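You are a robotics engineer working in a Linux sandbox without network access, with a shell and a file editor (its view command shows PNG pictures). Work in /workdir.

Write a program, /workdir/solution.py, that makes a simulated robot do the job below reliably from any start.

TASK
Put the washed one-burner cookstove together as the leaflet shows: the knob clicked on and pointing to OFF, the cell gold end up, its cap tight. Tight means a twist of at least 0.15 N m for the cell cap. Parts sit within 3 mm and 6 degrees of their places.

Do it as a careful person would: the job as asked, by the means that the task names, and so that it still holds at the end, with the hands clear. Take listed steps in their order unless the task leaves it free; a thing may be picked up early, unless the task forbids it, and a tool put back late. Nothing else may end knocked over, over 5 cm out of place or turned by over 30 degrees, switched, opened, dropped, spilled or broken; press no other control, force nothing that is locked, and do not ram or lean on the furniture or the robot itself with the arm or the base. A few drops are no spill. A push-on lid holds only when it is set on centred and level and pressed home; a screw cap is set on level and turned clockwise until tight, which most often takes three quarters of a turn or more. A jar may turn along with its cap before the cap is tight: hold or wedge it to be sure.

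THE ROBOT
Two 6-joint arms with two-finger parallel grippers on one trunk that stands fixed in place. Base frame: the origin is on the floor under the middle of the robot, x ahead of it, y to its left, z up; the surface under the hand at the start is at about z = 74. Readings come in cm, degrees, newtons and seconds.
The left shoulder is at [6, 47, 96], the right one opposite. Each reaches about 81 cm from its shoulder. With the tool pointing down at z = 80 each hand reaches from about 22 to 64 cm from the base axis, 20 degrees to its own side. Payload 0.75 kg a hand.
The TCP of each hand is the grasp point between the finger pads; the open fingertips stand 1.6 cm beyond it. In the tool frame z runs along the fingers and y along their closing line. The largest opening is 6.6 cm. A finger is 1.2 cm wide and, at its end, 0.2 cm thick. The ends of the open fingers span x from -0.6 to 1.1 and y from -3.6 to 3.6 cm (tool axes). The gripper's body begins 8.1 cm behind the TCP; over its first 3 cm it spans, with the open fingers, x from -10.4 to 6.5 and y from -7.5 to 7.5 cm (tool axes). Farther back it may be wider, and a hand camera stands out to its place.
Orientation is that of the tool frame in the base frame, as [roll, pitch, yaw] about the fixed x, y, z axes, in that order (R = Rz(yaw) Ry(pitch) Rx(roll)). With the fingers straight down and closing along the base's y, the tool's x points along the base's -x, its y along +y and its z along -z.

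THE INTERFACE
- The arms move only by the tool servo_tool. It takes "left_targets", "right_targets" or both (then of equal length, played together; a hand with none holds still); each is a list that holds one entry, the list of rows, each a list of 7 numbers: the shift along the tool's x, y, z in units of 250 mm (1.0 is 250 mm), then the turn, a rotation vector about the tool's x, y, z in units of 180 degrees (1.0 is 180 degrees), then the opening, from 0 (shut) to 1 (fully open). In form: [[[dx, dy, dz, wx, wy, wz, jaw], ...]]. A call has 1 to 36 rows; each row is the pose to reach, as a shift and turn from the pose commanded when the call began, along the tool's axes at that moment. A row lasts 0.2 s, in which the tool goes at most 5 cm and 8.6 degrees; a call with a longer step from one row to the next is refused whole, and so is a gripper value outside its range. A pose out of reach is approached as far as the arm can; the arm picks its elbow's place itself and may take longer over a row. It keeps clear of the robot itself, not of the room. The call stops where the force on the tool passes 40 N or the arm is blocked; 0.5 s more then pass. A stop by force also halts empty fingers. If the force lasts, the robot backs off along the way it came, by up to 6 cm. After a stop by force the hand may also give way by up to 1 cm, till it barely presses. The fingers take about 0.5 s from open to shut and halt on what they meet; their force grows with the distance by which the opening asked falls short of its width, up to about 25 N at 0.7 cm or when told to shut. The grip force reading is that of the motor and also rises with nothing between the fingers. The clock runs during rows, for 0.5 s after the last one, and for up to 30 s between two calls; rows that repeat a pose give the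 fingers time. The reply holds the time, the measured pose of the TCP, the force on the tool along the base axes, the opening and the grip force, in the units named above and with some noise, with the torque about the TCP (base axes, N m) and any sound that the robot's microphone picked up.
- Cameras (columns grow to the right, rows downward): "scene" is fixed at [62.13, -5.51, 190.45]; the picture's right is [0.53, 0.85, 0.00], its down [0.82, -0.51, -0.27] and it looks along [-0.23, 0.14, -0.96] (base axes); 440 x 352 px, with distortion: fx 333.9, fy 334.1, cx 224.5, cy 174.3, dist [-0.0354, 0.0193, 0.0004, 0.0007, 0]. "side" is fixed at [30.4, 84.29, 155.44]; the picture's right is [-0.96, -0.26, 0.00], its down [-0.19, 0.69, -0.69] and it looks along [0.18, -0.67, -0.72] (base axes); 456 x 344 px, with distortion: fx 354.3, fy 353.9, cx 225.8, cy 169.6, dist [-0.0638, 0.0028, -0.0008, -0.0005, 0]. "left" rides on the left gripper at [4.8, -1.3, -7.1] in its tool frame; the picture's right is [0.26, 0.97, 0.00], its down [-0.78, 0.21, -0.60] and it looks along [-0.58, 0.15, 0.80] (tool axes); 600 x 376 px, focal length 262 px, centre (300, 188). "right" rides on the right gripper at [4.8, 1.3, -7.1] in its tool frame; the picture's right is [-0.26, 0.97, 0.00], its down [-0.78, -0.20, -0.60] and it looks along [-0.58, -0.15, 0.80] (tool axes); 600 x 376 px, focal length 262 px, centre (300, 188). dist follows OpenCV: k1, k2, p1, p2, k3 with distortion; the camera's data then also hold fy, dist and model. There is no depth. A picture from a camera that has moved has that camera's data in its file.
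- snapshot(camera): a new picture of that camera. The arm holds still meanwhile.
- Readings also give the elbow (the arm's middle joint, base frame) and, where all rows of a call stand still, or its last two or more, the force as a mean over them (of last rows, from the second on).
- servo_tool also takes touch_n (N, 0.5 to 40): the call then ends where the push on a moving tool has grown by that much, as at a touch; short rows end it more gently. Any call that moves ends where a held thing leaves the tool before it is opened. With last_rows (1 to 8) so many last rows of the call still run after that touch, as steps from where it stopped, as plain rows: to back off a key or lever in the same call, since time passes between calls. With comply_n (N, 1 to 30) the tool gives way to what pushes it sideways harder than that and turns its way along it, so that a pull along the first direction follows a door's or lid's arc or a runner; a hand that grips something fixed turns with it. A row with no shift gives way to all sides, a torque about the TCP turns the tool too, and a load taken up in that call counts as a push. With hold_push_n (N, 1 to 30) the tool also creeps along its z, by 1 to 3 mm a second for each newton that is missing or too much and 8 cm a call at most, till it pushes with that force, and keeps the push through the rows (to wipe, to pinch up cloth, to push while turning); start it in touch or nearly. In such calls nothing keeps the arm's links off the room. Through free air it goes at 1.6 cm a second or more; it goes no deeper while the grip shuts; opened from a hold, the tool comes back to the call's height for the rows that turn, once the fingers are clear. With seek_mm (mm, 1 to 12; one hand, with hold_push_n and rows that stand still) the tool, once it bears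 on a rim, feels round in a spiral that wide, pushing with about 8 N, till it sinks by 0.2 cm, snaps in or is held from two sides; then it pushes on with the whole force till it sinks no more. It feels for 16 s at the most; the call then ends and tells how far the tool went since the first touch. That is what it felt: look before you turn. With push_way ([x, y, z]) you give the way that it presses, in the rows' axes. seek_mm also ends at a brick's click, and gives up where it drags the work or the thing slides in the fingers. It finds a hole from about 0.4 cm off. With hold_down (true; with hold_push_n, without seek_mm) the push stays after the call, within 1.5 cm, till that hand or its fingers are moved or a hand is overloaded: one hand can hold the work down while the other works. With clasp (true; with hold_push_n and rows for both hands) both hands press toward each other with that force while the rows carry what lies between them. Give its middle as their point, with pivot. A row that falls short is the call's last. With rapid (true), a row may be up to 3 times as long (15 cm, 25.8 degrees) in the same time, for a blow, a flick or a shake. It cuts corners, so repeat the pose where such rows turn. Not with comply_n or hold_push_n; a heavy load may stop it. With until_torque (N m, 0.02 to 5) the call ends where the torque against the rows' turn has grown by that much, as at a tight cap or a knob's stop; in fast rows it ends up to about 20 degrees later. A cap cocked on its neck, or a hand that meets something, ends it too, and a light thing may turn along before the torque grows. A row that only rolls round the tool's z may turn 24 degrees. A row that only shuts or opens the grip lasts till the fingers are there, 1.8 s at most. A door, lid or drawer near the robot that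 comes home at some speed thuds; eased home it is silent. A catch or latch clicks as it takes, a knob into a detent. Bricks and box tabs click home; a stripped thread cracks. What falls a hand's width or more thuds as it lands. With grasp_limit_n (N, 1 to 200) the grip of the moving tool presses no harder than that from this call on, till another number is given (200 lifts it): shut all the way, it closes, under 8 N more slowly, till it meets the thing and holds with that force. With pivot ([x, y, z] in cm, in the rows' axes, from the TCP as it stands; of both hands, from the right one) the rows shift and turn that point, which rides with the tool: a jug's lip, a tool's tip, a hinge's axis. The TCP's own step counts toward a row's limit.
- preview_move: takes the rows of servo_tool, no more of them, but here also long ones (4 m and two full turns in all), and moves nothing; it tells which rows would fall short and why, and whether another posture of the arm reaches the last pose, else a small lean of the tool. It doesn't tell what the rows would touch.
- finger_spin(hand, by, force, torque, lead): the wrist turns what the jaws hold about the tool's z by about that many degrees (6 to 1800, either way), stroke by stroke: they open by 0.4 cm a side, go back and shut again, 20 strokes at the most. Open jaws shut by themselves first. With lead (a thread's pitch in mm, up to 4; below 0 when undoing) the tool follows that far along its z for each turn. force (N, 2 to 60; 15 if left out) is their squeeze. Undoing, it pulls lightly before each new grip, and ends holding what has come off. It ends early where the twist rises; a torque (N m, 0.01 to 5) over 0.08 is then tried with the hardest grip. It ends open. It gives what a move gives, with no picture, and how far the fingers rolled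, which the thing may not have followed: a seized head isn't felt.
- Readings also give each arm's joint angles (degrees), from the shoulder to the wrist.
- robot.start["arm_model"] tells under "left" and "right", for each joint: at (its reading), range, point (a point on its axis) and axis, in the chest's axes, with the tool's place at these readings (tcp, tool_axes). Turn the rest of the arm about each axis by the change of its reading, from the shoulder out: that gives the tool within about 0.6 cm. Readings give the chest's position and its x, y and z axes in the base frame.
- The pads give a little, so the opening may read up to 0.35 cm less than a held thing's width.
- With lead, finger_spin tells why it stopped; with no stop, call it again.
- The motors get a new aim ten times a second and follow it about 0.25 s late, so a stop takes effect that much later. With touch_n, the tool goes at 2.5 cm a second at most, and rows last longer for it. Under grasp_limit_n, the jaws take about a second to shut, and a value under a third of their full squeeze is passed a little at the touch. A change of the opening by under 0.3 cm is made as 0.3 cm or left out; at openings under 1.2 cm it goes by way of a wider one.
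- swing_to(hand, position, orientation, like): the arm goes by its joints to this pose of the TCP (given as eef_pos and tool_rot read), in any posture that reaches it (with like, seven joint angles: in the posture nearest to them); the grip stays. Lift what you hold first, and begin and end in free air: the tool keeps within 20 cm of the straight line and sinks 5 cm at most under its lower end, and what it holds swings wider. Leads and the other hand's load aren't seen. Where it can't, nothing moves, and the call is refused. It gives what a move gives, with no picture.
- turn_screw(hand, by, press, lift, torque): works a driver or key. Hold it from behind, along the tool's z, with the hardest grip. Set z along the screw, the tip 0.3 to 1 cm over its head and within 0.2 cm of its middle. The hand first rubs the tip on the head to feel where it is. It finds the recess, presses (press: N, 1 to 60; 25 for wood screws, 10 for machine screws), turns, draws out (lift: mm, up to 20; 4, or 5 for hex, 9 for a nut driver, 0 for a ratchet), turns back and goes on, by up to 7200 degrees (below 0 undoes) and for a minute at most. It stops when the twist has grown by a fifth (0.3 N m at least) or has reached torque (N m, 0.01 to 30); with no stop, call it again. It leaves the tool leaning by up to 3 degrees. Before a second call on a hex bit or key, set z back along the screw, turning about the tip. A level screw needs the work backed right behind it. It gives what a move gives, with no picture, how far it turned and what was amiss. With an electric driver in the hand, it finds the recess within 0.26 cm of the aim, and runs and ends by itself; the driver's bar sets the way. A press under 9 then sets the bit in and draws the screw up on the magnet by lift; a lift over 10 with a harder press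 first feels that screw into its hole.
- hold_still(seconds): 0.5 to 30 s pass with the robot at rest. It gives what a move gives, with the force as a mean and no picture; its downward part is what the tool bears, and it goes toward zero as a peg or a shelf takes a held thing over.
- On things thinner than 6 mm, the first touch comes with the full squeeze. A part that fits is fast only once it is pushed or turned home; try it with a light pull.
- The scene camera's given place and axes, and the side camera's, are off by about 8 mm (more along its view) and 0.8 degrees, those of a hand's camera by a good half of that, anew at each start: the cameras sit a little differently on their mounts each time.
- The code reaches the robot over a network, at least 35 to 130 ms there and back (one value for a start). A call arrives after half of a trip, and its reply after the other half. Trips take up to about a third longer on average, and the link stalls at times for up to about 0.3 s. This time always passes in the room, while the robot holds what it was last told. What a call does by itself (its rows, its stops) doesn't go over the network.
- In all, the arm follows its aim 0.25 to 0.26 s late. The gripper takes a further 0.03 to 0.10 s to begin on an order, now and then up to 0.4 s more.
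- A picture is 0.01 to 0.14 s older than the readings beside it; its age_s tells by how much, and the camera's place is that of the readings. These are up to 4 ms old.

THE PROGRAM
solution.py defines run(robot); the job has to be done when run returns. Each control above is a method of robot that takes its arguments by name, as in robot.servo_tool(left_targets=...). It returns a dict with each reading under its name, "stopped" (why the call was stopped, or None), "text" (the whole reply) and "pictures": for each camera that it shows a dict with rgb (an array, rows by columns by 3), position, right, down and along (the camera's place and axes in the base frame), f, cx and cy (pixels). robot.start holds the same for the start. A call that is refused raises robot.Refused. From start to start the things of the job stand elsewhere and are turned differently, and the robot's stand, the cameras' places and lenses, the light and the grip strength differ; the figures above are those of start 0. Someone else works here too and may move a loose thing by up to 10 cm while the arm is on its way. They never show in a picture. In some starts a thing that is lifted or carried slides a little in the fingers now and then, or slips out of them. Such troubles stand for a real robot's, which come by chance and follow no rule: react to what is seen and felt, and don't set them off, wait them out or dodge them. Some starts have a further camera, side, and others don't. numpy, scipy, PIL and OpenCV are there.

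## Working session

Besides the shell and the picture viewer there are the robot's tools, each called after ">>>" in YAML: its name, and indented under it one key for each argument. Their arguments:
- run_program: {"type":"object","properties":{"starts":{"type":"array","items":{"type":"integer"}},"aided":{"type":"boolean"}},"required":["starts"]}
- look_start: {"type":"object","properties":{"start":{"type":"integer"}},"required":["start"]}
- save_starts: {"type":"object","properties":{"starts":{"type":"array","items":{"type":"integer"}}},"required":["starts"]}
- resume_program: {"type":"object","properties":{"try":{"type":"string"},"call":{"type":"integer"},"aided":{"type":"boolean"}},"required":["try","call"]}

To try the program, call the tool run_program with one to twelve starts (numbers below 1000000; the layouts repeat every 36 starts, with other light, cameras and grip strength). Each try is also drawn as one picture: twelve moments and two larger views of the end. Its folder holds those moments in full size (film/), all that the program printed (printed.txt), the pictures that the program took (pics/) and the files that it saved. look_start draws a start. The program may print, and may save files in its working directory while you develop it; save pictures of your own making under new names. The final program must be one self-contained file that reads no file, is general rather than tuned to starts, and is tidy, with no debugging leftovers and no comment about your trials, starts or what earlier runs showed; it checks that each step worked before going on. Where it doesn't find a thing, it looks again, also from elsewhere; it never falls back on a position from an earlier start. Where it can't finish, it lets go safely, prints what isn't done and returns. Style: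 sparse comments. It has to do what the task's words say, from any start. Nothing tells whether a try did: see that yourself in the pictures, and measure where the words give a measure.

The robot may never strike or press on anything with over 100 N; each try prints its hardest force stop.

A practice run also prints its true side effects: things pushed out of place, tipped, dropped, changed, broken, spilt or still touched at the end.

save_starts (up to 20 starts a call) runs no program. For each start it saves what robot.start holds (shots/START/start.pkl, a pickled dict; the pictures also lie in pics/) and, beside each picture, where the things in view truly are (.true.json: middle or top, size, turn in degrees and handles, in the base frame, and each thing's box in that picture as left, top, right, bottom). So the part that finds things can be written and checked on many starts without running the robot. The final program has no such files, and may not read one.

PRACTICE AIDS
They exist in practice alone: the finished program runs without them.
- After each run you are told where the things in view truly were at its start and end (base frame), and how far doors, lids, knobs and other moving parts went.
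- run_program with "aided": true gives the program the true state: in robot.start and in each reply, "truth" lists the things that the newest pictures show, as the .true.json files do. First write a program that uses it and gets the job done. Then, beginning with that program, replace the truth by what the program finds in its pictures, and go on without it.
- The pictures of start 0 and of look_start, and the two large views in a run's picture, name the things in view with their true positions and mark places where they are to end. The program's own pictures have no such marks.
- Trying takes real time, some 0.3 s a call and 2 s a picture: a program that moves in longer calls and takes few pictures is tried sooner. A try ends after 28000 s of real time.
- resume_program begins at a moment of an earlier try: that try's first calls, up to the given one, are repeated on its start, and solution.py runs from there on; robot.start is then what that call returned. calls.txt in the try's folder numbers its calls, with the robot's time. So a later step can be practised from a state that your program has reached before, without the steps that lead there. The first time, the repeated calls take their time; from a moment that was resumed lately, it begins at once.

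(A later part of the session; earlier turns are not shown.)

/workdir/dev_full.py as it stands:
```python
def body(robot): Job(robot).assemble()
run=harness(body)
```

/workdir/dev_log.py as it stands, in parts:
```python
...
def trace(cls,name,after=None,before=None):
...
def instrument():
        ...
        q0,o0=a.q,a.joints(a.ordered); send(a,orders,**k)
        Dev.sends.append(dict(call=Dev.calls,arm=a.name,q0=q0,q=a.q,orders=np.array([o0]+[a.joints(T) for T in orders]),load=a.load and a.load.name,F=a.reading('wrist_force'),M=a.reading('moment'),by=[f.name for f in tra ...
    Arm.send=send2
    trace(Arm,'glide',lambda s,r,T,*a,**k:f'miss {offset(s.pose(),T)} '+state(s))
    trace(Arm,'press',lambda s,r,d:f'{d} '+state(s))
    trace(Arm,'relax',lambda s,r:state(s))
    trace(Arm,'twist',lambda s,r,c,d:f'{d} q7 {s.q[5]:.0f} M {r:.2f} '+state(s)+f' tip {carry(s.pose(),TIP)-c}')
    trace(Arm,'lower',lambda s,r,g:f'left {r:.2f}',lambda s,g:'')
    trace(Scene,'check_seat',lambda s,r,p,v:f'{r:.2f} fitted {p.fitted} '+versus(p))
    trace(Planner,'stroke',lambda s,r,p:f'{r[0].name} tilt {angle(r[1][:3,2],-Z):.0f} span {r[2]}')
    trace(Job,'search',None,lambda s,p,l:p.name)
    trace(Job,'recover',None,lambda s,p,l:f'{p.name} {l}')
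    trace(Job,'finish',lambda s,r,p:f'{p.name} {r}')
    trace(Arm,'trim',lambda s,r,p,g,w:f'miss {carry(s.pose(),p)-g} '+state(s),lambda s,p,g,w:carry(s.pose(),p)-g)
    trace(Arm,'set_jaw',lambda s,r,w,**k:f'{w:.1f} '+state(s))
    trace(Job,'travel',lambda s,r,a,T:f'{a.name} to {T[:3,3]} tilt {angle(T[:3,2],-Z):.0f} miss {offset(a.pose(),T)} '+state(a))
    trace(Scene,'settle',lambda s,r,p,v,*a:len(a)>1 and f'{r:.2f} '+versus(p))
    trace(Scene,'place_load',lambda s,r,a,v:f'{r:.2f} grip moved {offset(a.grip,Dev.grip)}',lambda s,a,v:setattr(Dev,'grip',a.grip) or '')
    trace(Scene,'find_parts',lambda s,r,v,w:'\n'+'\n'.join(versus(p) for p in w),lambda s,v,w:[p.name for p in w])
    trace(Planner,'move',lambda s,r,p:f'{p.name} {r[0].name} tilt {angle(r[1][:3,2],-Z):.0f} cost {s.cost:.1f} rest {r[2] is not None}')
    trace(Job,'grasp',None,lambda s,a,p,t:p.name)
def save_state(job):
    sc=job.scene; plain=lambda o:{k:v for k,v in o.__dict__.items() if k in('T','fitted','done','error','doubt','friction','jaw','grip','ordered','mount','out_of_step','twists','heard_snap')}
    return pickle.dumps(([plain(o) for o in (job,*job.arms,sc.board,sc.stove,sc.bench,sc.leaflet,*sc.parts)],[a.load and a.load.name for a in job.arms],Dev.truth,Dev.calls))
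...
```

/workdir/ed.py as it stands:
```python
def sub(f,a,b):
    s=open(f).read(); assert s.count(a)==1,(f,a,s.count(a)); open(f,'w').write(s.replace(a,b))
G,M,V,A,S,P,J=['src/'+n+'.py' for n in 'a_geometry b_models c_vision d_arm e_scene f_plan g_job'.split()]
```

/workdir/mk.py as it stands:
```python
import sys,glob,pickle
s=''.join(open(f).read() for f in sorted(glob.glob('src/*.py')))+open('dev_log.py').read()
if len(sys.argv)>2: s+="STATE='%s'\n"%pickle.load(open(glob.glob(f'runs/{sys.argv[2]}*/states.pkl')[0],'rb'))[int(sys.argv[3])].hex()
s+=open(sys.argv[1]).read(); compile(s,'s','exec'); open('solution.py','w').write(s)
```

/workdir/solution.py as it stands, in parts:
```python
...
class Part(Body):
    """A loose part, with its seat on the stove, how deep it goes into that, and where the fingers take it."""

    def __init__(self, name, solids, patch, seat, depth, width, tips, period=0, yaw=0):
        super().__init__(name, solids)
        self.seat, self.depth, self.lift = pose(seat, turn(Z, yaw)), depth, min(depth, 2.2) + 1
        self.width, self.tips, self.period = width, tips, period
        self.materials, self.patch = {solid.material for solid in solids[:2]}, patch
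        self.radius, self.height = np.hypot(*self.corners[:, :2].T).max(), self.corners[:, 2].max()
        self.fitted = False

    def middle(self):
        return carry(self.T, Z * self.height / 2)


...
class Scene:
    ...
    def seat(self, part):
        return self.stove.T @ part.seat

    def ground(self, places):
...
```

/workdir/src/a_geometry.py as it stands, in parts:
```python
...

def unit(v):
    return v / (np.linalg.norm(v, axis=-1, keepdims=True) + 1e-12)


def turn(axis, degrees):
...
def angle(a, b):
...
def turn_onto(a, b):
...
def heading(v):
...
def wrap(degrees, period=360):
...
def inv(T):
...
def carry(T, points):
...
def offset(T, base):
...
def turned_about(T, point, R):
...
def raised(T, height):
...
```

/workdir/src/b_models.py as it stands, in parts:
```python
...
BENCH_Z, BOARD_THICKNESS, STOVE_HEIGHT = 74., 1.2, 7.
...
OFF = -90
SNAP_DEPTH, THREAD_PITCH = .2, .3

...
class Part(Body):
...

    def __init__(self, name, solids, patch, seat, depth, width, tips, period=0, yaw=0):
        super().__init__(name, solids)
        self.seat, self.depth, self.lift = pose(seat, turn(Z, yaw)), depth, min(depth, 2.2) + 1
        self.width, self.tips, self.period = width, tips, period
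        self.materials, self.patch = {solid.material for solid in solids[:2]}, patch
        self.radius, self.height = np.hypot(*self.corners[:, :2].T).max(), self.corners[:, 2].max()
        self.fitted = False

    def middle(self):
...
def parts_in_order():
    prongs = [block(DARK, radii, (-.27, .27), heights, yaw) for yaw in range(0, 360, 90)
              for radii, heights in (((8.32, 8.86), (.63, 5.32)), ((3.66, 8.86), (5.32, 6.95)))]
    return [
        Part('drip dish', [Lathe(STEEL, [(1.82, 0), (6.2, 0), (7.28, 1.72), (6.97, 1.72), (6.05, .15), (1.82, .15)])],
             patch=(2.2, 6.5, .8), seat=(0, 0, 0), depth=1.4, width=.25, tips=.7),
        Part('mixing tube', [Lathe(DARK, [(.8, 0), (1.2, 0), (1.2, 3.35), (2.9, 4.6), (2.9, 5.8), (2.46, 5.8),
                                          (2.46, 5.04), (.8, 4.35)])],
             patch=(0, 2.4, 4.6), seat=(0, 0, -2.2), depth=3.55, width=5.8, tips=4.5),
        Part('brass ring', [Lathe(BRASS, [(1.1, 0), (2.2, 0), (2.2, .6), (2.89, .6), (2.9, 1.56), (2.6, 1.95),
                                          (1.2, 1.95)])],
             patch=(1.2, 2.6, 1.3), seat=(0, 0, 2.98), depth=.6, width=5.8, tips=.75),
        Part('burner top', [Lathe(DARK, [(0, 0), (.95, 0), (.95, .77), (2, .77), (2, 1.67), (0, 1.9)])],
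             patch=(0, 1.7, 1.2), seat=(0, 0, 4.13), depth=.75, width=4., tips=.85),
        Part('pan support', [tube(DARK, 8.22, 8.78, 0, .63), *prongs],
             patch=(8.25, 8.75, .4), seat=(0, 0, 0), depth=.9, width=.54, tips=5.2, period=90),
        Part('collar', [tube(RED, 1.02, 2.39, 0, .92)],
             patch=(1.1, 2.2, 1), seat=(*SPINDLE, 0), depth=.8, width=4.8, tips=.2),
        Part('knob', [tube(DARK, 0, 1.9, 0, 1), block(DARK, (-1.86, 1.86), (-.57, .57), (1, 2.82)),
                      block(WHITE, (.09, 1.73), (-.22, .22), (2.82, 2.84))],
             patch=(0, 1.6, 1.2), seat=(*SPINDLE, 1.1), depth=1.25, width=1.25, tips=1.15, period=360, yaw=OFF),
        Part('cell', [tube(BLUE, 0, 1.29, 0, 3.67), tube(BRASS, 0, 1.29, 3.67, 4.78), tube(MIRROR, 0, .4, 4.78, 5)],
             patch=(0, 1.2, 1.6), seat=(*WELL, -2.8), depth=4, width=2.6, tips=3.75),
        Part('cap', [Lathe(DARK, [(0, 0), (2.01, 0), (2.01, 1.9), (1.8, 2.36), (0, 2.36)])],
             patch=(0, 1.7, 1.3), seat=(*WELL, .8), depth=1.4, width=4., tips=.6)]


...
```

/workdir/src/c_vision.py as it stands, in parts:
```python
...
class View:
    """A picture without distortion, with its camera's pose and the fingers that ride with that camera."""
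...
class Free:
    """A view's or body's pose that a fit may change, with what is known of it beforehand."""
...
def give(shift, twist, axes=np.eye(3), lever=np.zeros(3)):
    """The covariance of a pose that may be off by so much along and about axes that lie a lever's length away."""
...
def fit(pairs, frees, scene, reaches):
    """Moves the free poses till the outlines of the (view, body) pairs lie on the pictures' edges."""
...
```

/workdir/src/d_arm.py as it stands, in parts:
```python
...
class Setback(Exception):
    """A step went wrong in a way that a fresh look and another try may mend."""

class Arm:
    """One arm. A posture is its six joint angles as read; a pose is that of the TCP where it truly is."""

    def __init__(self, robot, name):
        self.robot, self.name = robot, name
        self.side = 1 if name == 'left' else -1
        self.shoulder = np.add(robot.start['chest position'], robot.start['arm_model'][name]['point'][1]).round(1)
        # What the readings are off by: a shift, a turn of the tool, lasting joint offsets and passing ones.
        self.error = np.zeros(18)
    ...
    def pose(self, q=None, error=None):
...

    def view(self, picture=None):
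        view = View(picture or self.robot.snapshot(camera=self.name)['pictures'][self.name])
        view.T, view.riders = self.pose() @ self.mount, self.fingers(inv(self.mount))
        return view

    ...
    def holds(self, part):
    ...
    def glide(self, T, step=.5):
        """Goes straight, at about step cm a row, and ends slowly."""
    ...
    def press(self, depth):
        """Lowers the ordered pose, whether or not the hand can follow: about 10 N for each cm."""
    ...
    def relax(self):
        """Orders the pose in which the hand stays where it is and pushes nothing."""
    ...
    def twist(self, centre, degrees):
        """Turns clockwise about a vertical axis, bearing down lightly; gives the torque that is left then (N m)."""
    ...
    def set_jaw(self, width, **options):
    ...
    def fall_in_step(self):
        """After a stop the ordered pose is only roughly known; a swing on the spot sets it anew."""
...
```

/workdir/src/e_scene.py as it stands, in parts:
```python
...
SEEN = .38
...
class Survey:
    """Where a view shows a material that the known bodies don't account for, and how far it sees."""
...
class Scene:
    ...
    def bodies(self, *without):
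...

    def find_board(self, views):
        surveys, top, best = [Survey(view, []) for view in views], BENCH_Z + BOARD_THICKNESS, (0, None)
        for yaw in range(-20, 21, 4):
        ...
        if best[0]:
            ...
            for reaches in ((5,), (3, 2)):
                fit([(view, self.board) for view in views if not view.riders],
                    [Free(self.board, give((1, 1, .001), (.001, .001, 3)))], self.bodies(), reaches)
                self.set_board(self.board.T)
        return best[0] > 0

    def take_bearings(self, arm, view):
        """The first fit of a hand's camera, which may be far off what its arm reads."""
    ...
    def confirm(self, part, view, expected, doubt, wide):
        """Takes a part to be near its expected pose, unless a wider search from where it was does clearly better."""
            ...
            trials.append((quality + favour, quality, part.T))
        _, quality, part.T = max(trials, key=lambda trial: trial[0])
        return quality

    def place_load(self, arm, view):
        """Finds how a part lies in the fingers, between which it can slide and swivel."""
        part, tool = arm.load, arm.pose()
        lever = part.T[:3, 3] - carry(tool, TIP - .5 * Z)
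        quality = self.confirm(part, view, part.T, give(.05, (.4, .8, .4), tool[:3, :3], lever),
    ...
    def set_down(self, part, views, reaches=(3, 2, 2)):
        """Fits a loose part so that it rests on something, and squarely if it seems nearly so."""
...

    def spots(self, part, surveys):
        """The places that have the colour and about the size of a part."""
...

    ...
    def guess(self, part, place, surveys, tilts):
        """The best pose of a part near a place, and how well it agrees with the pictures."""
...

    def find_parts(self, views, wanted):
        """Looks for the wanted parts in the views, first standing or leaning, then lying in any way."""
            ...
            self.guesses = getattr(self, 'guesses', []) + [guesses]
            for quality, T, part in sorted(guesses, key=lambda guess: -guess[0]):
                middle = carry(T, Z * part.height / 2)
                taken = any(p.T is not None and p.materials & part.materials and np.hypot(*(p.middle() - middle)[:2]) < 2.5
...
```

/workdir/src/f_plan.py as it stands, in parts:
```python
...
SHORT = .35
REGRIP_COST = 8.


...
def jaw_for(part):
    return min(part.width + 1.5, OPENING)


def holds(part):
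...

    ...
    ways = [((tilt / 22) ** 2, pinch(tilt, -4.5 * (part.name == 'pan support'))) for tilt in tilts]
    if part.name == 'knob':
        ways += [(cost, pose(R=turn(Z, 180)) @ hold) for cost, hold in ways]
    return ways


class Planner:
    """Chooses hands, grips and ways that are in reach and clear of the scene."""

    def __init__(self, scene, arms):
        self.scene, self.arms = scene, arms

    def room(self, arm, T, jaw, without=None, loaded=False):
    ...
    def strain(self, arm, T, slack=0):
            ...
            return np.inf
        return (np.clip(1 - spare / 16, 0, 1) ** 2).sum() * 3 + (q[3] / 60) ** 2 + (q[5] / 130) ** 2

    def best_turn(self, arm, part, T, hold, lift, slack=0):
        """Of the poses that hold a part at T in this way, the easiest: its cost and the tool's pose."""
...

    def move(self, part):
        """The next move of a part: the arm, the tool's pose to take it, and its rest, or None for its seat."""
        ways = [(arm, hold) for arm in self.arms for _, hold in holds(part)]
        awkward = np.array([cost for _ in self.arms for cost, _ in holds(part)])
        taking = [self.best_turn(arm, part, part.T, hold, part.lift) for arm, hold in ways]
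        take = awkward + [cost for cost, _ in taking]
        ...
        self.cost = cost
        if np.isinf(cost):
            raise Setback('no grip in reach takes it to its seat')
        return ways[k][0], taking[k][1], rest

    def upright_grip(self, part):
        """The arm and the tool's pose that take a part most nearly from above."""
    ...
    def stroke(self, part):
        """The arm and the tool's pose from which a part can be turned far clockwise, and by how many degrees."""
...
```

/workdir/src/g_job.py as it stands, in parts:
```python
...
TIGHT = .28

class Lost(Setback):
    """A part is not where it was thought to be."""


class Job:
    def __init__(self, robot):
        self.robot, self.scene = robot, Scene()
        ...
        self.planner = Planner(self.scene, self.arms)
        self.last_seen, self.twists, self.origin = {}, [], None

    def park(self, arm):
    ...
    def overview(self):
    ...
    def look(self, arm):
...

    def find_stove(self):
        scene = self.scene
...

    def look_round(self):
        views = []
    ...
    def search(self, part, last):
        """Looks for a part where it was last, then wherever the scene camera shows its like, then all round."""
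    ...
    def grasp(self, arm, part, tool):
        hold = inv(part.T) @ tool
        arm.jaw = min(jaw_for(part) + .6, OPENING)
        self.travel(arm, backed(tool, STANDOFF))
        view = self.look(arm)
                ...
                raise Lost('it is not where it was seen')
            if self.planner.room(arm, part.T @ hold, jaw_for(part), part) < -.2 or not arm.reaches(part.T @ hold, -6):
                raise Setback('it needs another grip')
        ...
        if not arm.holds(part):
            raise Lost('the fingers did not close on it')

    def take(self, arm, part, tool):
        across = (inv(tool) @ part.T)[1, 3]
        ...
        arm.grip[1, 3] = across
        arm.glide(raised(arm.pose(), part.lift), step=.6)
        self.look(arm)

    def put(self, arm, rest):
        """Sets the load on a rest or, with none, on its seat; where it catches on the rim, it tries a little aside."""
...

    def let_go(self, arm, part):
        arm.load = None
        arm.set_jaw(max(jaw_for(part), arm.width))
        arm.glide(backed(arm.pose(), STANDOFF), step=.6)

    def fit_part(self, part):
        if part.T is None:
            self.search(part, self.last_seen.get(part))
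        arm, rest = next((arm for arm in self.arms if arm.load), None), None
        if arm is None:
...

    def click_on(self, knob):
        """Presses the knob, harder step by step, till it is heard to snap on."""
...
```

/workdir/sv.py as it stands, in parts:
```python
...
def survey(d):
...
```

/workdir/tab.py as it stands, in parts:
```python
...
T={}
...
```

View /workdir/start0/pics/000_side.png

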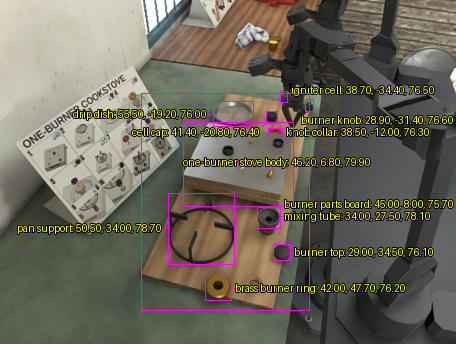

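```bash
cd /workdir && for r in 022_start0 022_start16 022_start5; do grep -E "twist|stroke" runs/$r/log.txt | awk '{ if ($3=="stroke") printf "\n%s %s %s %s %s: ", $4,$5,$6,$7,$8; else printf "%s:%s ", $4, $8 }'; echo; done; grep -E "check_seat" runs/022_start16/log.txt | cut -c1-200; tail -12 runs/022_start16/log.txt | cut -c1-220; cat lk.py
```

```text
left tilt 0 span 330: 20:0.02 20:0.04 20:0.01 20:0.02 20:0.01 20:0.03 20:0.04 20:0.09 20:0.02 20:0.04 20:0.05 20:0.07 20:0.09 20:0.02 20:0.03 20:0.07 10:0.04 
left tilt 0 span 330: 20:0.01 20:0.04 20:0.01 20:0.09 20:0.05 20:0.07 20:0.04 20:0.07 20:0.03 20:0.05 20:0.09 20:0.08 20:0.05 20:0.08 20:0.07 20:0.04 10:0.08 
left tilt 0 span 330: 20:0.02 20:0.05 20:0.01 20:0.03 20:0.25 5:0.35 

left tilt 12 span 110: 20:0.01 20:0.08 20:0.06 20:0.05 20:0.16 10:0.18 
left tilt 12 span 110: 5:-0.02 20:-0.00 20:-0.02 20:0.03 20:0.04 20:0.02 5:0.17 
left tilt 12 span 110: 5:-0.01 20:0.01 20:0.01 20:0.03 20:0.09 20:0.11 5:0.14 
left tilt 12 span 110: 5:-0.01 20:0.00 20:-0.03 20:0.02 20:-0.02 20:0.08 5:0.18 
left tilt 12 span 110: 5:0.01 20:0.01 20:0.01 20:0.04 20:0.03 20:0.03 5:0.07 
left tilt 12 span 110: 20:0.05 20:0.06 20:0.09 20:0.04 20:0.06 10:0.12 
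left tilt 12 span 110: 20:0.03 20:0.01 20:0.11 20:0.06 20:0.36 

right tilt 0 span 320: 20:0.01 20:-0.00 20:0.02 20:0.04 20:0.01 20:0.02 20:0.02 20:0.03 20:0.09 20:0.10 20:0.05 20:0.05 20:0.04 20:0.07 20:0.01 20:0.02 
right tilt 0 span 320: 20:0.05 20:0.00 20:-0.01 20:0.03 20:0.01 20:0.00 20:0.02 20:0.06 20:0.09 20:0.06 20:0.03 20:0.08 20:0.10 20:0.08 20:0.08 20:0.04 
right tilt 0 span 320: 20:0.02 20:-0.02 20:0.00 20:-0.04 20:0.02 20:0.38 
  60  101.3 check_seat 0.85 fitted True drip dish seat [0.09 0.01 0.  ] tilt [0. 0.] | true [60.3, 8.1, 83.0] T0 y5.0 err [-0.1  -0.05  0.06]
  89  147.8 check_seat 0.54 fitted True mixing tube seat [-0.05 -0.01  0.  ] tilt [0. 0.] | true [60.2, 8.0, 82.9] T0 y-137.0 err [-0.16 -0.04  0.  ]
 111  186.2 check_seat 0.76 fitted True brass ring seat [ 0.1  -0.08  0.  ] tilt [0. 0.] | true [60.3, 7.9, 86.1] T0 y14.0 err [-0.1  -0.08  0.06]
 138  234.2 check_seat 0.82 fitted True burner top seat [-0.   -0.02  0.  ] tilt [0. 0.] | true [60.2, 8.0, 87.2] T0 y-19.0 err [-0.1  -0.16  0.08]
 164  274.6 check_seat 0.73 fitted True pan support seat [ 0.04 -0.14  0.  ] tilt [0. 0.] yaw 0.6 | true [60.2, 7.8, 85.7] T0 y-179.0 err [-0.05 -0.15 -0.02]
 195  326.7 check_seat 0.88 fitted False collar seat [ 0.23  0.19 -0.13] tilt [-0.4 -0.1] | true [46.3, 14.5, 82.6] T0 y-159.0 err [ 0.09  0.08 -0.07]
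 223  369.6 check_seat 0.80 fitted True collar seat [ 0.06 -0.04  0.  ] tilt [0. 0.] | true [46.3, 14.4, 82.6] T0 y-157.0 err [-0.09 -0.08  0.06]
 274  454.9 check_seat 0.76 fitted True knob seat [-0.05  0.    0.  ] tilt [0. 0.] yaw -0.8 | true [46.2, 14.5, 84.7] T0 y-91.0 err [-0.08 -0.08  0.02]
 319  524.1 check_seat 0.82 fitted True cell seat [-0.    0.05  0.  ] tilt [0. 0.] | true [46.2, 0.5, 81.9] T0 y-135.0 err [-0.03 -0.14  0.  ]
 354  576.5 check_seat 0.63 fitted True cap seat [ 0.06 -0.01  0.  ] tilt [0. 0.] | true [46.3, 0.4, 84.2] T0 y-5.0 err [-0.09 -0.13 -0.02]
 469  753.1   > trim [-0.17 -0.    0.03]
 469  753.1   trim miss [-0.17 -0.    0.03] lag [ 0.54 -0.23  0.99] F [-12.  16.   0.] w 5.47
 470  754.5   set_jaw 0.0 lag [ 0.46 -0.2   0.95] F [-15.  19.   1.] w 3.98
 471  755.7 twist 20 q7 -39 M 0.03 lag [ 0.57 -0.46  3.44] F [ 13. -18.  -0.] w 3.98 tip [-0.02  0.02  0.77]
 472  756.9 twist 20 q7 -18 M 0.01 lag [ 0.56 -0.48  3.42] F [ 11. -14.  -1.] w 3.98 tip [0.01 0.06 0.76]
 473  758.1 twist 20 q7 4 M 0.11 lag [ 0.6  -0.45  3.4 ] F [ 12. -15.   1.] w 3.98 tip [0.02 0.06 0.77]
 474  759.3 twist 20 q7 26 M 0.06 lag [ 0.49 -0.32  0.71] F [-15.  15.   2.] w 3.98 tip [0.01 0.09 0.76]
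 475  760.5 twist 20 q7 46 M 0.36 lag [ 0.44 -0.23  0.69] F [-16.  16.   1.] w 3.98 tip [0.03 0.06 0.77]
 476  761.7 relax lag [ 0.41 -0.43  2.25] F [ 9. -9.  3.] w 3.98
 477  763.0 set_jaw 5.5 lag [ 0.38 -0.44  2.26] F [ 4. -5. -1.] w 5.49
 478  765.2 glide miss [ 0.14 -0.22  0.82 -0.7  -0.88  0.16] lag [ 0.46 -0.18  3.29] F [ 14. -13.   0.] w 5.49
 478  765.2 finish cap True
from dv import *
def load(d): return pickle.load(open(glob.glob(f'runs/{d}*/log.pkl')[0],'rb'))
def rebuild(L):
    sc=Scene()
    for b in (sc.board,sc.stove,sc.bench,sc.leaflet,*sc.parts): b.T=L['poses'].get(b.name)
    for p in sc.parts: p.fitted=p.name in L['fitted']
    v=View(L['picture']); v.T=L['T']; v.riders=[Body('finger',FINGERS[s],inv(L['mount'])@pose(Y*s*L['width']/2)) for s in FINGERS]
    return sc,v
if __name__=='__main__':
    start,looks=load(sys.argv[1]); ims=[]; k=float(sys.argv[2]); raw='r' in sys.argv[3]; cols=int(sys.argv[3].strip('r'))
    for i in map(int,sys.argv[4:]):
        sc,v=rebuild(looks[i])
        outs=[] if raw else [Outline(v,b,sc.bodies(),isinstance(b,Part)) for b in (sc.board,sc.stove,*sc.parts) if b.T is not None]
        im=draw(v,outs,k); cv2.putText(im,str(i),(5,18),0,.6,(0,255,255),2); ims.append(im)
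    mont(ims,'v/a.png',cols)
```

```bash
cd /workdir && cat > /tmp/e1.py <<'EOF'
import sys; sys.path.insert(0,'/workdir')
from ed import *
# look-alike prior
sub(M,"""    def __init__(self, name, solids, patch, seat, depth, width, tips, period=0, yaw=0):""",
"""    def __init__(self, name, solids, patch, seat, depth, width, tips, period=0, yaw=0, travel=0):""")
sub(M,"""        self.width, self.tips, self.period = width, tips, period
""","""        self.width, self.tips, self.period, self.travel = width, tips, period, travel
""")
sub(M,"""width=1.25, tips=1.15, period=360, yaw=OFF),""","""width=1.25, tips=1.15, period=360, yaw=OFF,
             travel=.2),""")
sub(M,"""depth=1.4, width=4., tips=.6)]""","""depth=1.4, width=4., tips=.6, travel=.62)]""")
sub(M,"SNAP_DEPTH, THREAD_PITCH = .2, .3","THREAD_PITCH = .3")
sub(S,"""        quality, part.T = max(trials, key=lambda trial: trial[0])
        return quality

    def check_seat(self, part, view):
        \"\"\"Finds out whether a part that was put on its seat sits there; tells how well it is seen.\"\"\"
        seat = self.seat(part)
""","""        if part.name == 'knob':
            part.T = best(trials)[1] @ pose(R=turn(Z, 180))
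            trials.append((self.set_down(part, views), part.T))
        quality, part.T = best(trials)
        return quality

    def check_seat(self, part, view, fastened=False):
        \"\"\"Finds out whether a part sits on its seat, or as much lower as it goes when fastened; tells how well it is seen.\"\"\"
        seat = raised(self.seat(part), -part.travel * fastened)
""")
sub(S,"""            for quality, T, part in sorted(guesses, key=lambda guess: -guess[0]):
""","""            for quality, T, part in sorted(guesses, key=lambda guess: -guess[0] - .1 * self.with_its_kind(*guess[1:])):
""")
sub(S,"""    def find_parts(self, views, wanted):""","""    def with_its_kind(self, T, part):
        \"\"\"A hint between parts that look alike: those of the burner dry on the side where their stands are.\"\"\"
        return (carry(inv(self.board.T), T[:3, 3])[1] > 0) == (not part.seat[:2, 3].any())

    def find_parts(self, views, wanted):""")
sub(G,"""def unit(v):""","""def best(trials):
    return max(trials, key=lambda trial: trial[0])


def cheapest(options):
    return min(options, key=lambda option: option[0])


def unit(v):""")
import re
for f in (V,S,P):
    s=open(f).read()
    s=re.sub(r"max\((\w+), key=lambda \w+: \w+\[0\]\)",r"best(\1)",s)
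    s=re.sub(r"min\((\w+), key=lambda \w+: \w+\[0\]\)",r"cheapest(\1)",s)
    open(f,'w').write(s)
EOF
python3 /tmp/e1.py; grep -n "\bbest\b" src/*.py
```

```text
src/a_geometry.py:14:def best(trials):
src/a_geometry.py:121:            best = np.full(len(rays), np.inf)
src/a_geometry.py:125:                best = np.minimum(best, np.where((along >= 0) & (along <= 1) & (t > 0), t, np.inf).min(1))
src/a_geometry.py:126:        return best
src/c_vision.py:98:        best = np.argsort(-strength * (1 + here / 200), axis=1)[:, :3]
src/c_vision.py:99:        self.strength = np.take_along_axis(strength, best, 1)
src/c_vision.py:100:        self.found = np.take_along_axis(where, best, 1) + (pixels * self.normals).sum(1)[:, None]
src/c_vision.py:106:        rows, best = np.arange(len(miss)), trust.argmax(1)
src/c_vision.py:107:        return miss[rows, best], trust[rows, best]
src/c_vision.py:169:    """Fits one pose from several starts and keeps the best; gives its agreement and what the fit knows of it."""
src/c_vision.py:176:    quality, thing.T, free = best(trials)
src/e_scene.py:79:        surveys, top, best = [Survey(view, []) for view in views], BENCH_Z + BOARD_THICKNESS, (0, None)
src/e_scene.py:87:            for at in peaks(score, 1, max(best[0], .5)):
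src/e_scene.py:88:                best = score[at], pose((*GRID[at], top), turn(Z, yaw))
src/e_scene.py:89:        if best[0]:
src/e_scene.py:90:            self.set_board(best[1])
src/e_scene.py:95:        return best[0] > 0
src/e_scene.py:135:        view.T = best(trials)[1]
src/e_scene.py:156:        _, quality, part.T = best(trials)
src/e_scene.py:183:        """Fits a loose part where it is, and also freely with each of these searches; keeps the best."""
src/e_scene.py:191:            part.T = best(trials)[1] @ pose(R=turn(Z, 180))
src/e_scene.py:193:        quality, part.T = best(trials)
src/e_scene.py:223:        """The best pose of a part near a place, and how well it agrees with the pictures."""
src/e_scene.py:236:        return best(finals)
src/f_plan.py:87:        best = np.inf, None
src/f_plan.py:89:            if strain >= best[0]:
src/f_plan.py:95:                if wide > -.25 - slack and cost < best[0]:
src/f_plan.py:96:                    best = cost, tool
src/f_plan.py:97:        return best
src/f_plan.py:100:        """How the arm best sets a held part on a goal: the cost and the part's pose. The dish may land edge first."""
src/f_plan.py:159:        _, arm, tool, span = best(options)
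src/f_plan.py:185:        return best(options)[1]
```

```bash
cd /workdir && sed -i -E 's/\bbest\((trials|finals|options)\)/winner(\1)/' src/*.py && cat > /tmp/e2.py <<'EOF'
import sys; sys.path.insert(0,'/workdir')
from ed import *
sub(P,"""        self.scene, self.arms = scene, arms
""","""        self.scene, self.arms, self.failed_grips = scene, arms, []
""")
sub(P,"""        return (np.clip(1 - spare / 16, 0, 1) ** 2).sum() * 3 + (q[3] / 60) ** 2 + (q[5] / 130) ** 2
""","""        failures = sum(np.linalg.norm(offset(T, grip) / np.repeat((3, 20), 3)) < 1 for grip in self.failed_grips)
        return ((np.clip(1 - spare / 16, 0, 1) ** 2).sum() * 3 + (q[3] / 60) ** 2 + (q[5] / 130) ** 2
                + (max(0, angle(T[:3, 2], -Z) - 40) / 8) ** 2 + 2 * failures)
""")
sub(P,"""    def move(self, part):
        \"\"\"The next move of a part: the arm, the tool's pose to take it, and its rest, or None for its seat.\"\"\"
""","""    def move(self, part, slack=0):
        \"\"\"The next move of a part: the arm, the tool's pose to take it, and its rest, or None for its seat.\"\"\"
""")
sub(P,"""self.best_turn(arm, part, part.T, hold, part.lift) for arm, hold in ways]""","""self.best_turn(arm, part, part.T, hold, part.lift, slack) for arm, hold in ways]""")
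sub(P,"""        if np.isinf(cost):
            raise Setback('no grip in reach takes it to its seat')
        return ways[k][0], taking[k][1], rest
""","""        if np.isfinite(cost):
            return ways[k][0], taking[k][1], rest
        if slack:
            raise Lost('no grip in reach takes it to its seat')
        return self.move(part, SLACK)
""")
sub(P,"""REGRIP_COST = 8.
""","""SLACK = .25
REGRIP_COST = 8.
""")
sub(A,"""class Arm:
""","""class Lost(Setback):
    \"\"\"A part is not where it was thought to be.\"\"\"


class Arm:
""")
s=open(J).read()
a=s.index('    def click_on(self, knob):')
s=s[:a]+'''    def fastened(self, arm, part):
        """Lets go of a part and sees whether it has gone home."""
        self.let_go(arm, part)
        self.scene.check_seat(part, self.look(arm), fastened=True)
        return part.fitted

    def click_on(self, knob):
        """Turns the knob to OFF and presses it, harder step by step, till it is heard to snap on."""
        arm, tool = self.planner.upright_grip(knob)
        self.grasp(arm, knob, tool)
        seat = self.scene.seat(knob)
        arm.glide(raised(turned_about(arm.pose(), seat[:3, 3], turn_onto(knob.T[:3, 0], seat[:3, 0])), -.4))
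        for depth in (.7, .6, .5, .5, .5, .5, .5):
            if not (arm.heard_snap or arm.other.heard_snap):
                arm.press(depth)
        arm.relax()
        knob.fitted = self.fastened(arm, knob) and (arm.heard_snap or arm.other.heard_snap)

    def screw_down(self, cap):
        """Turns the cap stroke by stroke, till it is tight from the very start of a stroke."""
        twists = []
        for _ in range(16):
            arm, tool, span = self.planner.stroke(cap)
            self.grasp(arm, cap, tool)
            width, turned, grown = arm.width, 0, 0
            while turned < span and grown < TIGHT and arm.width > width - .25:
                step = min(span - turned, 5 if grown > .1 else 20)
                twists.append(arm.twist(cap.T[:3, 3], step))
                turned, grown = turned + step, twists[-1] - min(np.median(twists), .08)
                if (self.scene.seat(cap) - cap.T)[2, 3] < cap.travel:
                    cap.T = raised(cap.T, -THREAD_PITCH * step / 360)
            arm.relax()
            if grown >= TIGHT and turned <= 40:
                self.fastened(arm, cap)
                return
            self.let_go(arm, cap)
        cap.fitted = False

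    def install(self, part):
        for _ in range(4):
            if not part.fitted:
                self.fit_part(part)
            if part.fitted and part.name == 'knob':
                self.click_on(part)
            if part.fitted and part.name == 'cap':
                self.screw_down(part)
            if part.fitted:
                return
        raise Setback('it does not sit right')

    def recover(self, part, lost):
        """Gets the hands clear after a setback, with the part if it is still held."""
        for arm in self.arms:
            if arm.load and not arm.holds(part):
                arm.load, lost = None, True
        if lost and part.T is not None and not part.fitted:
            self.last_seen[part], part.T = part.middle(), None
        for arm in self.arms:
            if arm.pose()[2, 3] < 95:
                if arm.load:
                    arm.glide(raised(arm.pose(), part.lift))
                else:
                    self.let_go(arm, part)
            arm.fall_in_step()

    def withdraw(self, part):
        """Puts back what is still held and takes the hands away."""
        for arm in self.arms:
            if arm.load:
                self.put(arm, (self.origin, 0))
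        for arm in self.arms:
            self.park(arm)

    def persist(self, step, part, tries):
        """Takes a step till it succeeds or the tries are spent."""
        setback = None
        for _ in range(tries):
            try:
                if setback:
                    self.recover(part, isinstance(setback, Lost))
                step(part)
                return True
            except (Setback, self.robot.Refused) as why:
                print(f'{part.name}: {why}')
                setback = why
        return False

    def assemble(self):
        undone = list(self.scene.parts)
        if self.persist(self.survey, self.scene.stove, 4):
            while undone and self.persist(self.install, undone[0], 8):
                del undone[0]
        self.persist(self.withdraw, undone[0] if undone else self.scene.stove, 3)
        print('Not done: ' + ', '.join(part.name for part in undone) if undone else 'The stove is put together.')


def run(robot):
    Job(robot).assemble()
'''
open(J,'w').write(s)
EOF
python3 /tmp/e2.py
```

```text
(no output)
```

```bash
cd /workdir && cat runs/02[24]_*/log.txt | grep -oE "cam [0-9.]+" | awk '{print int($2*10)/10}' | sort | uniq -c; grep -hE "cam 0\.[0-4]" runs/02[24]_*/log.txt | cut -c1-150 | head -20; grep -h "> find_parts" -A1 runs/024*/log.txt | grep -v "^--" | cut -c1-30 | paste - - | head -4
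```

```text
      2 0
      1 0.1
      2 0.4
     16 0.5
    104 0.6
    212 0.7
    175 0.8
     13 0.9
  42   73.1 look #11 right q [ 36.  45.  80. -44.  54.   9.] cam 0.41 [ 0.01  0.01 -0.    0.04 -0.03 -0.07] drip dish seat [  0.43 -39.83  -4.88] tilt
  46   90.4 look #12 right q [ 49.  67.  26.  -3.  46. -85.] cam 0.00 [0. 0. 0. 0. 0. 0.] drip dish seat [-0.28 -0.07  3.23] tilt [ 6.7 -6.7] | true [
  42   74.2 look #11 right q [ 38.  43.  82. -36.  59.  22.] cam 0.12 [0. 0. 0. 0. 0. 0.] drip dish seat [  6.25 -31.63  -4.61] tilt [-3.1  0.9] | tru
  44   96.5 look #11 right q [ 25.  44.  82. -42.  47.   1.] cam 0.00 [0. 0. 0. 0. 0. 0.] drip dish seat [  4.59 -30.18  -4.6 ] tilt [-0.3 -0.8] | tru
  37   50.0 look #10 right q [ 12.   5. 104.  -6.  80. -29.] cam 0.47 [ 0.01 -0.03  0.03  0.09 -0.13 -0.14]
```

```bash
cd /workdir && cat > /tmp/e3.py <<'EOF'
import sys; sys.path.insert(0,'/workdir')
from ed import *
sub(J,'''class Lost(Setback):
    """A part is not where it was thought to be."""


''','')
sub(J,"self.last_seen, self.twists, self.origin = {}, [], None","self.last_seen, self.origin, self.screwed = {}, None, 0")
s=open(J).read()
a,b=s.index('    def find_stove(self):'),s.index('    def look_round(self):')
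s=s[:a]+'''    def survey(self, stove):
        scene = self.scene
        if stove.T is None:
            if not scene.find_board(self.overview()):
                self.withdraw(stove)
                raise Setback('it is not in sight')
            for arm in self.arms:
                scene.take_bearings(arm, arm.view())
        scene.find_parts(self.look_round(), scene.parts)

'''+s[b:]
a,b=s.index('    def fastened(self, arm, part):'),s.index('    def install(self, part):')
s=s[:a]+'''    def snapped(self):
        return any(arm.heard_snap for arm in self.arms)

    def click_on(self, knob):
        """Turns the knob to OFF and presses it, harder step by step, till it snaps on; tells whether it is right."""
        arm, tool = self.planner.upright_grip(knob)
        self.grasp(arm, knob, tool)
        seat = self.scene.seat(knob)
        arm.glide(raised(turned_about(arm.pose(), seat[:3, 3], turn_onto(knob.T[:3, 0], seat[:3, 0])), -.4))
        for depth in (.7, .6, .5, .5, .5, .5, .5):
            if not self.snapped():
                arm.press(depth)
        arm.relax()
        self.let_go(arm, knob)
        self.scene.check_seat(knob, self.look(arm), knob.travel * self.snapped())
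        aligned, knob.fitted = knob.fitted, self.snapped()
        return aligned and knob.fitted

    def screw_down(self, cap):
        """Turns the cap stroke by stroke; tells whether it ends tight from the very start of a stroke."""
        twists, seat = [], self.scene.seat(cap)
        while self.screwed < 1500:
            arm, tool, span = self.planner.stroke(cap)
            self.grasp(arm, cap, tool)
            width, turned, grown = arm.width, 0, 0
            while turned < span and grown < TIGHT and arm.width > width - .25:
                step = min(span - turned, 5 if grown > .1 else 20)
                twists.append(arm.twist(cap.T[:3, 3], step))
                turned, self.screwed, grown = turned + step, self.screwed + step, twists[-1] - min(np.median(twists), .08)
                cap.T = raised(cap.T, (seat - cap.T)[2, 3] - min(THREAD_PITCH * self.screwed / 360, cap.travel))
            cocked = grown >= TIGHT and self.screwed < 120
            if cocked:
                arm.twist(cap.T[:3, 3], -turned)
            arm.relax()
            self.let_go(arm, cap)
            if cocked:
                break
            if grown >= TIGHT and turned <= 40:
                return True
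        cap.fitted = False
        return False

'''+s[b:]
a,b=s.index('    def install(self, part):'),s.index('    def recover(self, part, lost):')
s=s[:a]+'''    def install(self, part):
        fasten = {'knob': self.click_on, 'cap': self.screw_down}.get(part.name)
        for _ in range(3):
            if part.T is None:
                self.search(part, self.last_seen.get(part))
                self.scene.judge_seat(part)
            if not part.fitted:
                self.move(part)
            if part.fitted and (not fasten or fasten(part)):
                return
        raise Setback('it does not sit right')

'''+s[b:]
open(J,'w').write(s)
sub(J,'''    def fit_part(self, part):
        if part.T is None:
            self.search(part, self.last_seen.get(part))
''','''    def move(self, part):
''')
sub(J,'''        if lost and part.T is not None and not part.fitted:
            self.last_seen[part], part.T = part.middle(), None''','''        if lost and part.T is not None:
            self.last_seen[part], part.T, part.fitted = part.middle(), None, False''')
sub(J,'''        hold = inv(part.T) @ tool
        arm.jaw''','''        hold = inv(part.T) @ tool
        self.planner.failed_grips.append(tool)
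        arm.jaw''')
sub(J,'''            raise Lost('the fingers did not close on it')
''','''            raise Lost('the fingers did not close on it')
        self.planner.failed_grips.pop()
''')
sub(J,"jaw_for(part), part) < -.2 or","jaw_for(part), part) < -SLACK - .05 or")
sub(J,'''        arm.glide(raised(arm.pose(), part.lift), step=.6)
        self.look(arm)
''','''        arm.glide(raised(arm.pose(), part.lift), step=.6)
        self.screwed, arm.heard_snap, arm.other.heard_snap = 0, False, False
        self.look(arm)
''')
sub(J,'''    def let_go(self, arm, part):
        arm.load = None
        arm.set_jaw(max(jaw_for(part), arm.width))''','''    def let_go(self, arm):
        arm.load = None
        arm.set_jaw(arm.jaw or arm.width + PLAY)''')
s=open(J).read()
import re
s=re.sub(r"self\.let_go\(arm, \w+\)","self.let_go(arm)",s); open(J,'w').write(s)
sub(P,"part.width + 1.5","part.width + PLAY")
sub(P,"SLACK = .25\n","SLACK = .25\nPLAY = 1.5\n")
sub(A,'''    def view(self, picture=None):
        view = View(picture or self.robot''','''    def view(self):
        view = View(self.robot''')
sub(S,'''    def find_board(self, views):
        surveys, top, best = [Survey(view, []) for view in views], BENCH_Z''','''    def find_board(self, view):
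        surveys, top, best = [Survey(view, [])], BENCH_Z''')
sub(S,'''                fit([(view, self.board) for view in views if not view.riders],
                    [Free(self.board, give((1, 1, .001), (.001, .001, 3)))], self.bodies(), reaches)''',
'''                fit([(view, self.board)], [Free(self.board, give((1, 1, .001), (.001, .001, 3)))], self.bodies(), reaches)''')
s=open(S).read()
a,b=s.index('    def check_seat('),s.index('    def spots(')
s=s[:a]+'''    def check_seat(self, part, view, sunk=0):
        """Finds out whether a part that was put on its seat sits there; tells how well it is seen."""
        seat = raised(self.seat(part), -sunk)
        spin = heading((inv(seat) @ part.T)[:3, 0])
        quality = self.confirm(part, view, seat @ pose(R=turn(Z, spin)), give((.2, .2, .01), (.05, .05, 3)),
                               give(.4, 25 / part.radius, lever=part.T[:3, 3] - part.middle()))
        part.fitted = quality > SEEN and self.judge_seat(part, sunk)
        return quality

    def judge_seat(self, part, sunk=0):
        seat = raised(self.seat(part), -sunk)
        off = inv(seat) @ part.T
        shift = carry(off, Z * part.height / 2) - Z * part.height / 2
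        part.fitted = (np.hypot(*shift[:2]) < .24 and abs(shift[2] + .3) < .6 and angle(off[:3, 2], Z) < 5
                       and (not part.period or abs(wrap(heading(off[:3, 0]), part.period)) < 4))
        if part.fitted:
            part.T = seat @ pose(shift * (1, 1, 0), turn(Z, heading(off[:3, 0])))
        return part.fitted

'''+s[b:]
open(S,'w').write(s)
sub('dev_log.py',"""    trace(Job,'finish',lambda s,r,p:f'{p.name} {r}')""","""    trace(Job,'persist',lambda s,r,st,p,n:f'{st.__name__} {p.name} {r}')""")
sub('dev_log.py',"lambda s,r,p,v:f'{r:.2f} fitted","lambda s,r,p,v,*a:f'{r:.2f} fitted")
sub('dev_log.py',"trace(Planner,'move',lambda s,r,p:","trace(Planner,'move',lambda s,r,p,*a:")
sub('dev_log.py',"'twists',","'screwed','origin',")
EOF
python3 /tmp/e3.py && python3 mk.py dev_full.py && sed -n 60,135p src/g_job.py; nproc; (time python3 h6.py) 2>&1 | tail -18 | cut -c1-200
```

```text
        for arm in self.arms:
            for (x, y), way in ROUND:
                views += self.look_at(arm, carry(self.scene.board.T, (x, y * arm.side, 1)), 19, way * arm.side)
        return views

    def search(self, part, last):
        """Looks for a part where it was last, then wherever the scene camera shows its like, then all round."""
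        scene, views = self.scene, []

        def found_near(place):
            point = np.r_[place, scene.ground(place) + 1]
            for arm in sorted(self.arms, key=lambda arm: np.linalg.norm(point - arm.shoulder)):
                way = heading(point - arm.shoulder)
                new = self.look_at(arm, point, 15, way - 35) + self.look_at(arm, point, 15, way + 35)
                if new:
                    views.extend(new)
                    scene.find_parts(views, [part])
                    break
            return part.T is not None

        if last is not None and found_near(last[:2]):
            return
        for arm in self.arms:
            self.park(arm)
        if any(found_near(place) for place in scene.spots(part, [Survey(self.overview(), scene.bodies())])[:3]):
            return
        scene.find_parts(views + self.look_round(), [part])
        if part.T is None:
            raise Setback('it is nowhere to be seen')

    def grasp(self, arm, part, tool):
        hold = inv(part.T) @ tool
        self.planner.failed_grips.append(tool)
        arm.jaw = min(jaw_for(part) + .6, OPENING)
        self.travel(arm, backed(tool, STANDOFF))
        view = self.look(arm)
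        if not part.fitted:
            before = part.T
            if self.scene.settle(part, [view], NEAR, WIDE) < SEEN:
                part.T = before
                raise Lost('it is not where it was seen')
            if self.planner.room(arm, part.T @ hold, jaw_for(part), part) < -SLACK - .05 or not arm.reaches(part.T @ hold, -6):
                raise Setback('it needs another grip')
        tool, arm.jaw = part.T @ hold, jaw_for(part)
        for gap, within in ((1.9, .12), (0, .18)):
            arm.glide(backed(tool, gap))
            arm.trim(TIP, carry(backed(tool, gap), TIP), within)
        if np.linalg.norm(carry(arm.pose(), TIP) - carry(tool, TIP)) > .5:
            raise Lost('the fingers met something on their way')
        arm.set_jaw(0)
        if not arm.holds(part):
            raise Lost('the fingers did not close on it')
        self.planner.failed_grips.pop()

    def take(self, arm, part, tool):
        across = (inv(tool) @ part.T)[1, 3]
        self.grasp(arm, part, tool)
        part.fitted, self.origin = False, part.T
        arm.load, arm.grip = part, inv(arm.pose()) @ part.T
        arm.grip[1, 3] = across
        arm.glide(raised(arm.pose(), part.lift), step=.6)
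        self.screwed, arm.heard_snap, arm.other.heard_snap = 0, False, False
        self.look(arm)

    def put(self, arm, rest):
        """Sets the load on a rest or, with none, on its seat; where it catches on the rim, it tries a little aside."""
        scene, part = self.scene, arm.load
        seat = scene.seat(part), part.depth
        for target, slack in itertools.product((rest or seat, *self.planner.rests(part), (self.origin, 0)), (0, .5)):
            _, goal = self.planner.landing(arm, part, target[0], inv(arm.grip), target[1], slack)
            if goal is not None:
                break
        else:
            raise Setback('it lies badly in the fingers')
        on_stove, depth = inv(scene.stove.T) @ goal, target[1]
        self.travel(arm, raised(goal, depth + HOVER) @ inv(arm.grip))
2

real	0m0.923s
user	0m0.553s
sys	0m0.131s
```

```bash
cd /workdir && cat > /tmp/e4.py <<'EOF'
import sys; sys.path.insert(0,'/workdir')
from ed import *
sub(M,"        self.fitted = False\n","        self.fitted, self.sunk = False, 0\n")
sub(M,'''"""A loose part, with its seat on the stove, how deep it goes into that, and where the fingers take it."""''',
'''"""A loose part: its seat on the stove, how deep it goes into that, how much farther it travels as it is
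    fastened, and where the fingers take it. Its patch is the ring of it that shows from above."""''')
sub(S,"        return self.stove.T @ part.seat\n","        return raised(self.stove.T @ part.seat, -min(part.sunk, part.travel))\n")
sub(S,"def check_seat(self, part, view, sunk=0):","def check_seat(self, part, view):")
sub(S,'''        seat = raised(self.seat(part), -sunk)
        spin''','''        seat = self.seat(part)
        spin''')
sub(S,"self.judge_seat(part, sunk)","self.judge_seat(part)")
sub(S,'''    def judge_seat(self, part, sunk=0):
        seat = raised(self.seat(part), -sunk)''','''    def judge_seat(self, part):
        seat = self.seat(part)''')
sub(J,"self.last_seen, self.origin, self.screwed = {}, None, 0","self.last_seen, self.origin = {}, None")
sub(J,"self.screwed, arm.heard_snap, arm.other.heard_snap = 0, False, False","arm.heard_snap = arm.other.heard_snap = False")
sub(J,'''        self.let_go(arm)
        self.scene.check_seat(knob, self.look(arm), knob.travel * self.snapped())
''','''        knob.sunk = knob.travel * self.snapped()
        self.let_go(arm)
        self.scene.check_seat(knob, self.look(arm))
''')
s=open(J).read()
a,b=s.index('    def screw_down('),s.index('    def install(')
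s=s[:a]+'''    def screw_down(self, cap):
        """Turns the cap stroke by stroke; tells whether it ends tight from the very start of a stroke."""
        twists, cocked = [], False
        while cap.sunk < 2 * cap.travel and not cocked:
            arm, tool, span = self.planner.stroke(cap)
            self.grasp(arm, cap, tool)
            on_seat, width, turned, grown = inv(self.scene.seat(cap)) @ cap.T, arm.width, 0, 0
            while turned < span and grown < TIGHT and arm.width > width - .25:
                step = min(span - turned, 5 if grown > .1 else 20)
                twists.append(arm.twist(cap.T[:3, 3], step))
                turned, grown = turned + step, twists[-1] - min(np.median(twists), .08)
                cap.sunk += THREAD_PITCH * step / 360
                cap.T = self.scene.seat(cap) @ on_seat
            cocked = grown >= TIGHT and cap.sunk < THREAD_PITCH / 3
            if cocked:
                arm.twist(cap.T[:3, 3], -turned)
            arm.relax()
            self.let_go(arm)
            if grown >= TIGHT and turned <= 40 and not cocked:
                return True
        cap.fitted, cap.sunk = False, 0
        return False

'''+s[b:]
open(J,'w').write(s)
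sub('dev_log.py',"'screwed',","'sunk',")
EOF
python3 /tmp/e4.py && python3 mk.py dev_full.py && cat h6.py && python3 -m pyflakes solution.py 2>&1 | head
```

```text
from dv import *
from tab import T as TR
for s in map(int,sys.argv[1:]):
    class R: pass
    R.start=pickle.load(open(f'shots/{s}/start.pkl','rb')); job=Job(R); sc=job.scene
    tr={NAMES[k]:v for k,v in TR[s].items()}; sc.set_board(pose((*tr['board']['centre'][:2],75.2)))
    for p in sc.parts:
        e=tr.get(p.name)
        if e: p.T=pose((*e['centre'][:2],e['foot_top_z'][0] if not e['tilt'] else 75.2),turn(Z,e['yaw']))
    out=[]; t=time.time()
    for p in sc.parts:
        if p.T is None: continue
        txt=p.name[-4:]+':'
        for k in range(3):
            try: arm,tool,rest=job.planner.move(p)
            except Setback: txt+='FAIL'; break
            txt+=f'{arm.name[0]}{angle(tool[:3,2],-Z):.0f}({job.planner.cost:.0f})'
            if rest is None: break
            p.T=rest[0]
        p.T=sc.seat(p); out.append(txt)
    print(s,tr['board']['centre'][:2],' '.join(out),round(time.time()-t))
python3.13: No module named pyflakes
```

```bash
cd /workdir && python3 -c "
from ed import *
sub(J,'if lost and part.T is not None:','if lost and part.T is not None and not part.sunk:')" && python3 mk.py dev_full.py
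```

```text
(no output)
```

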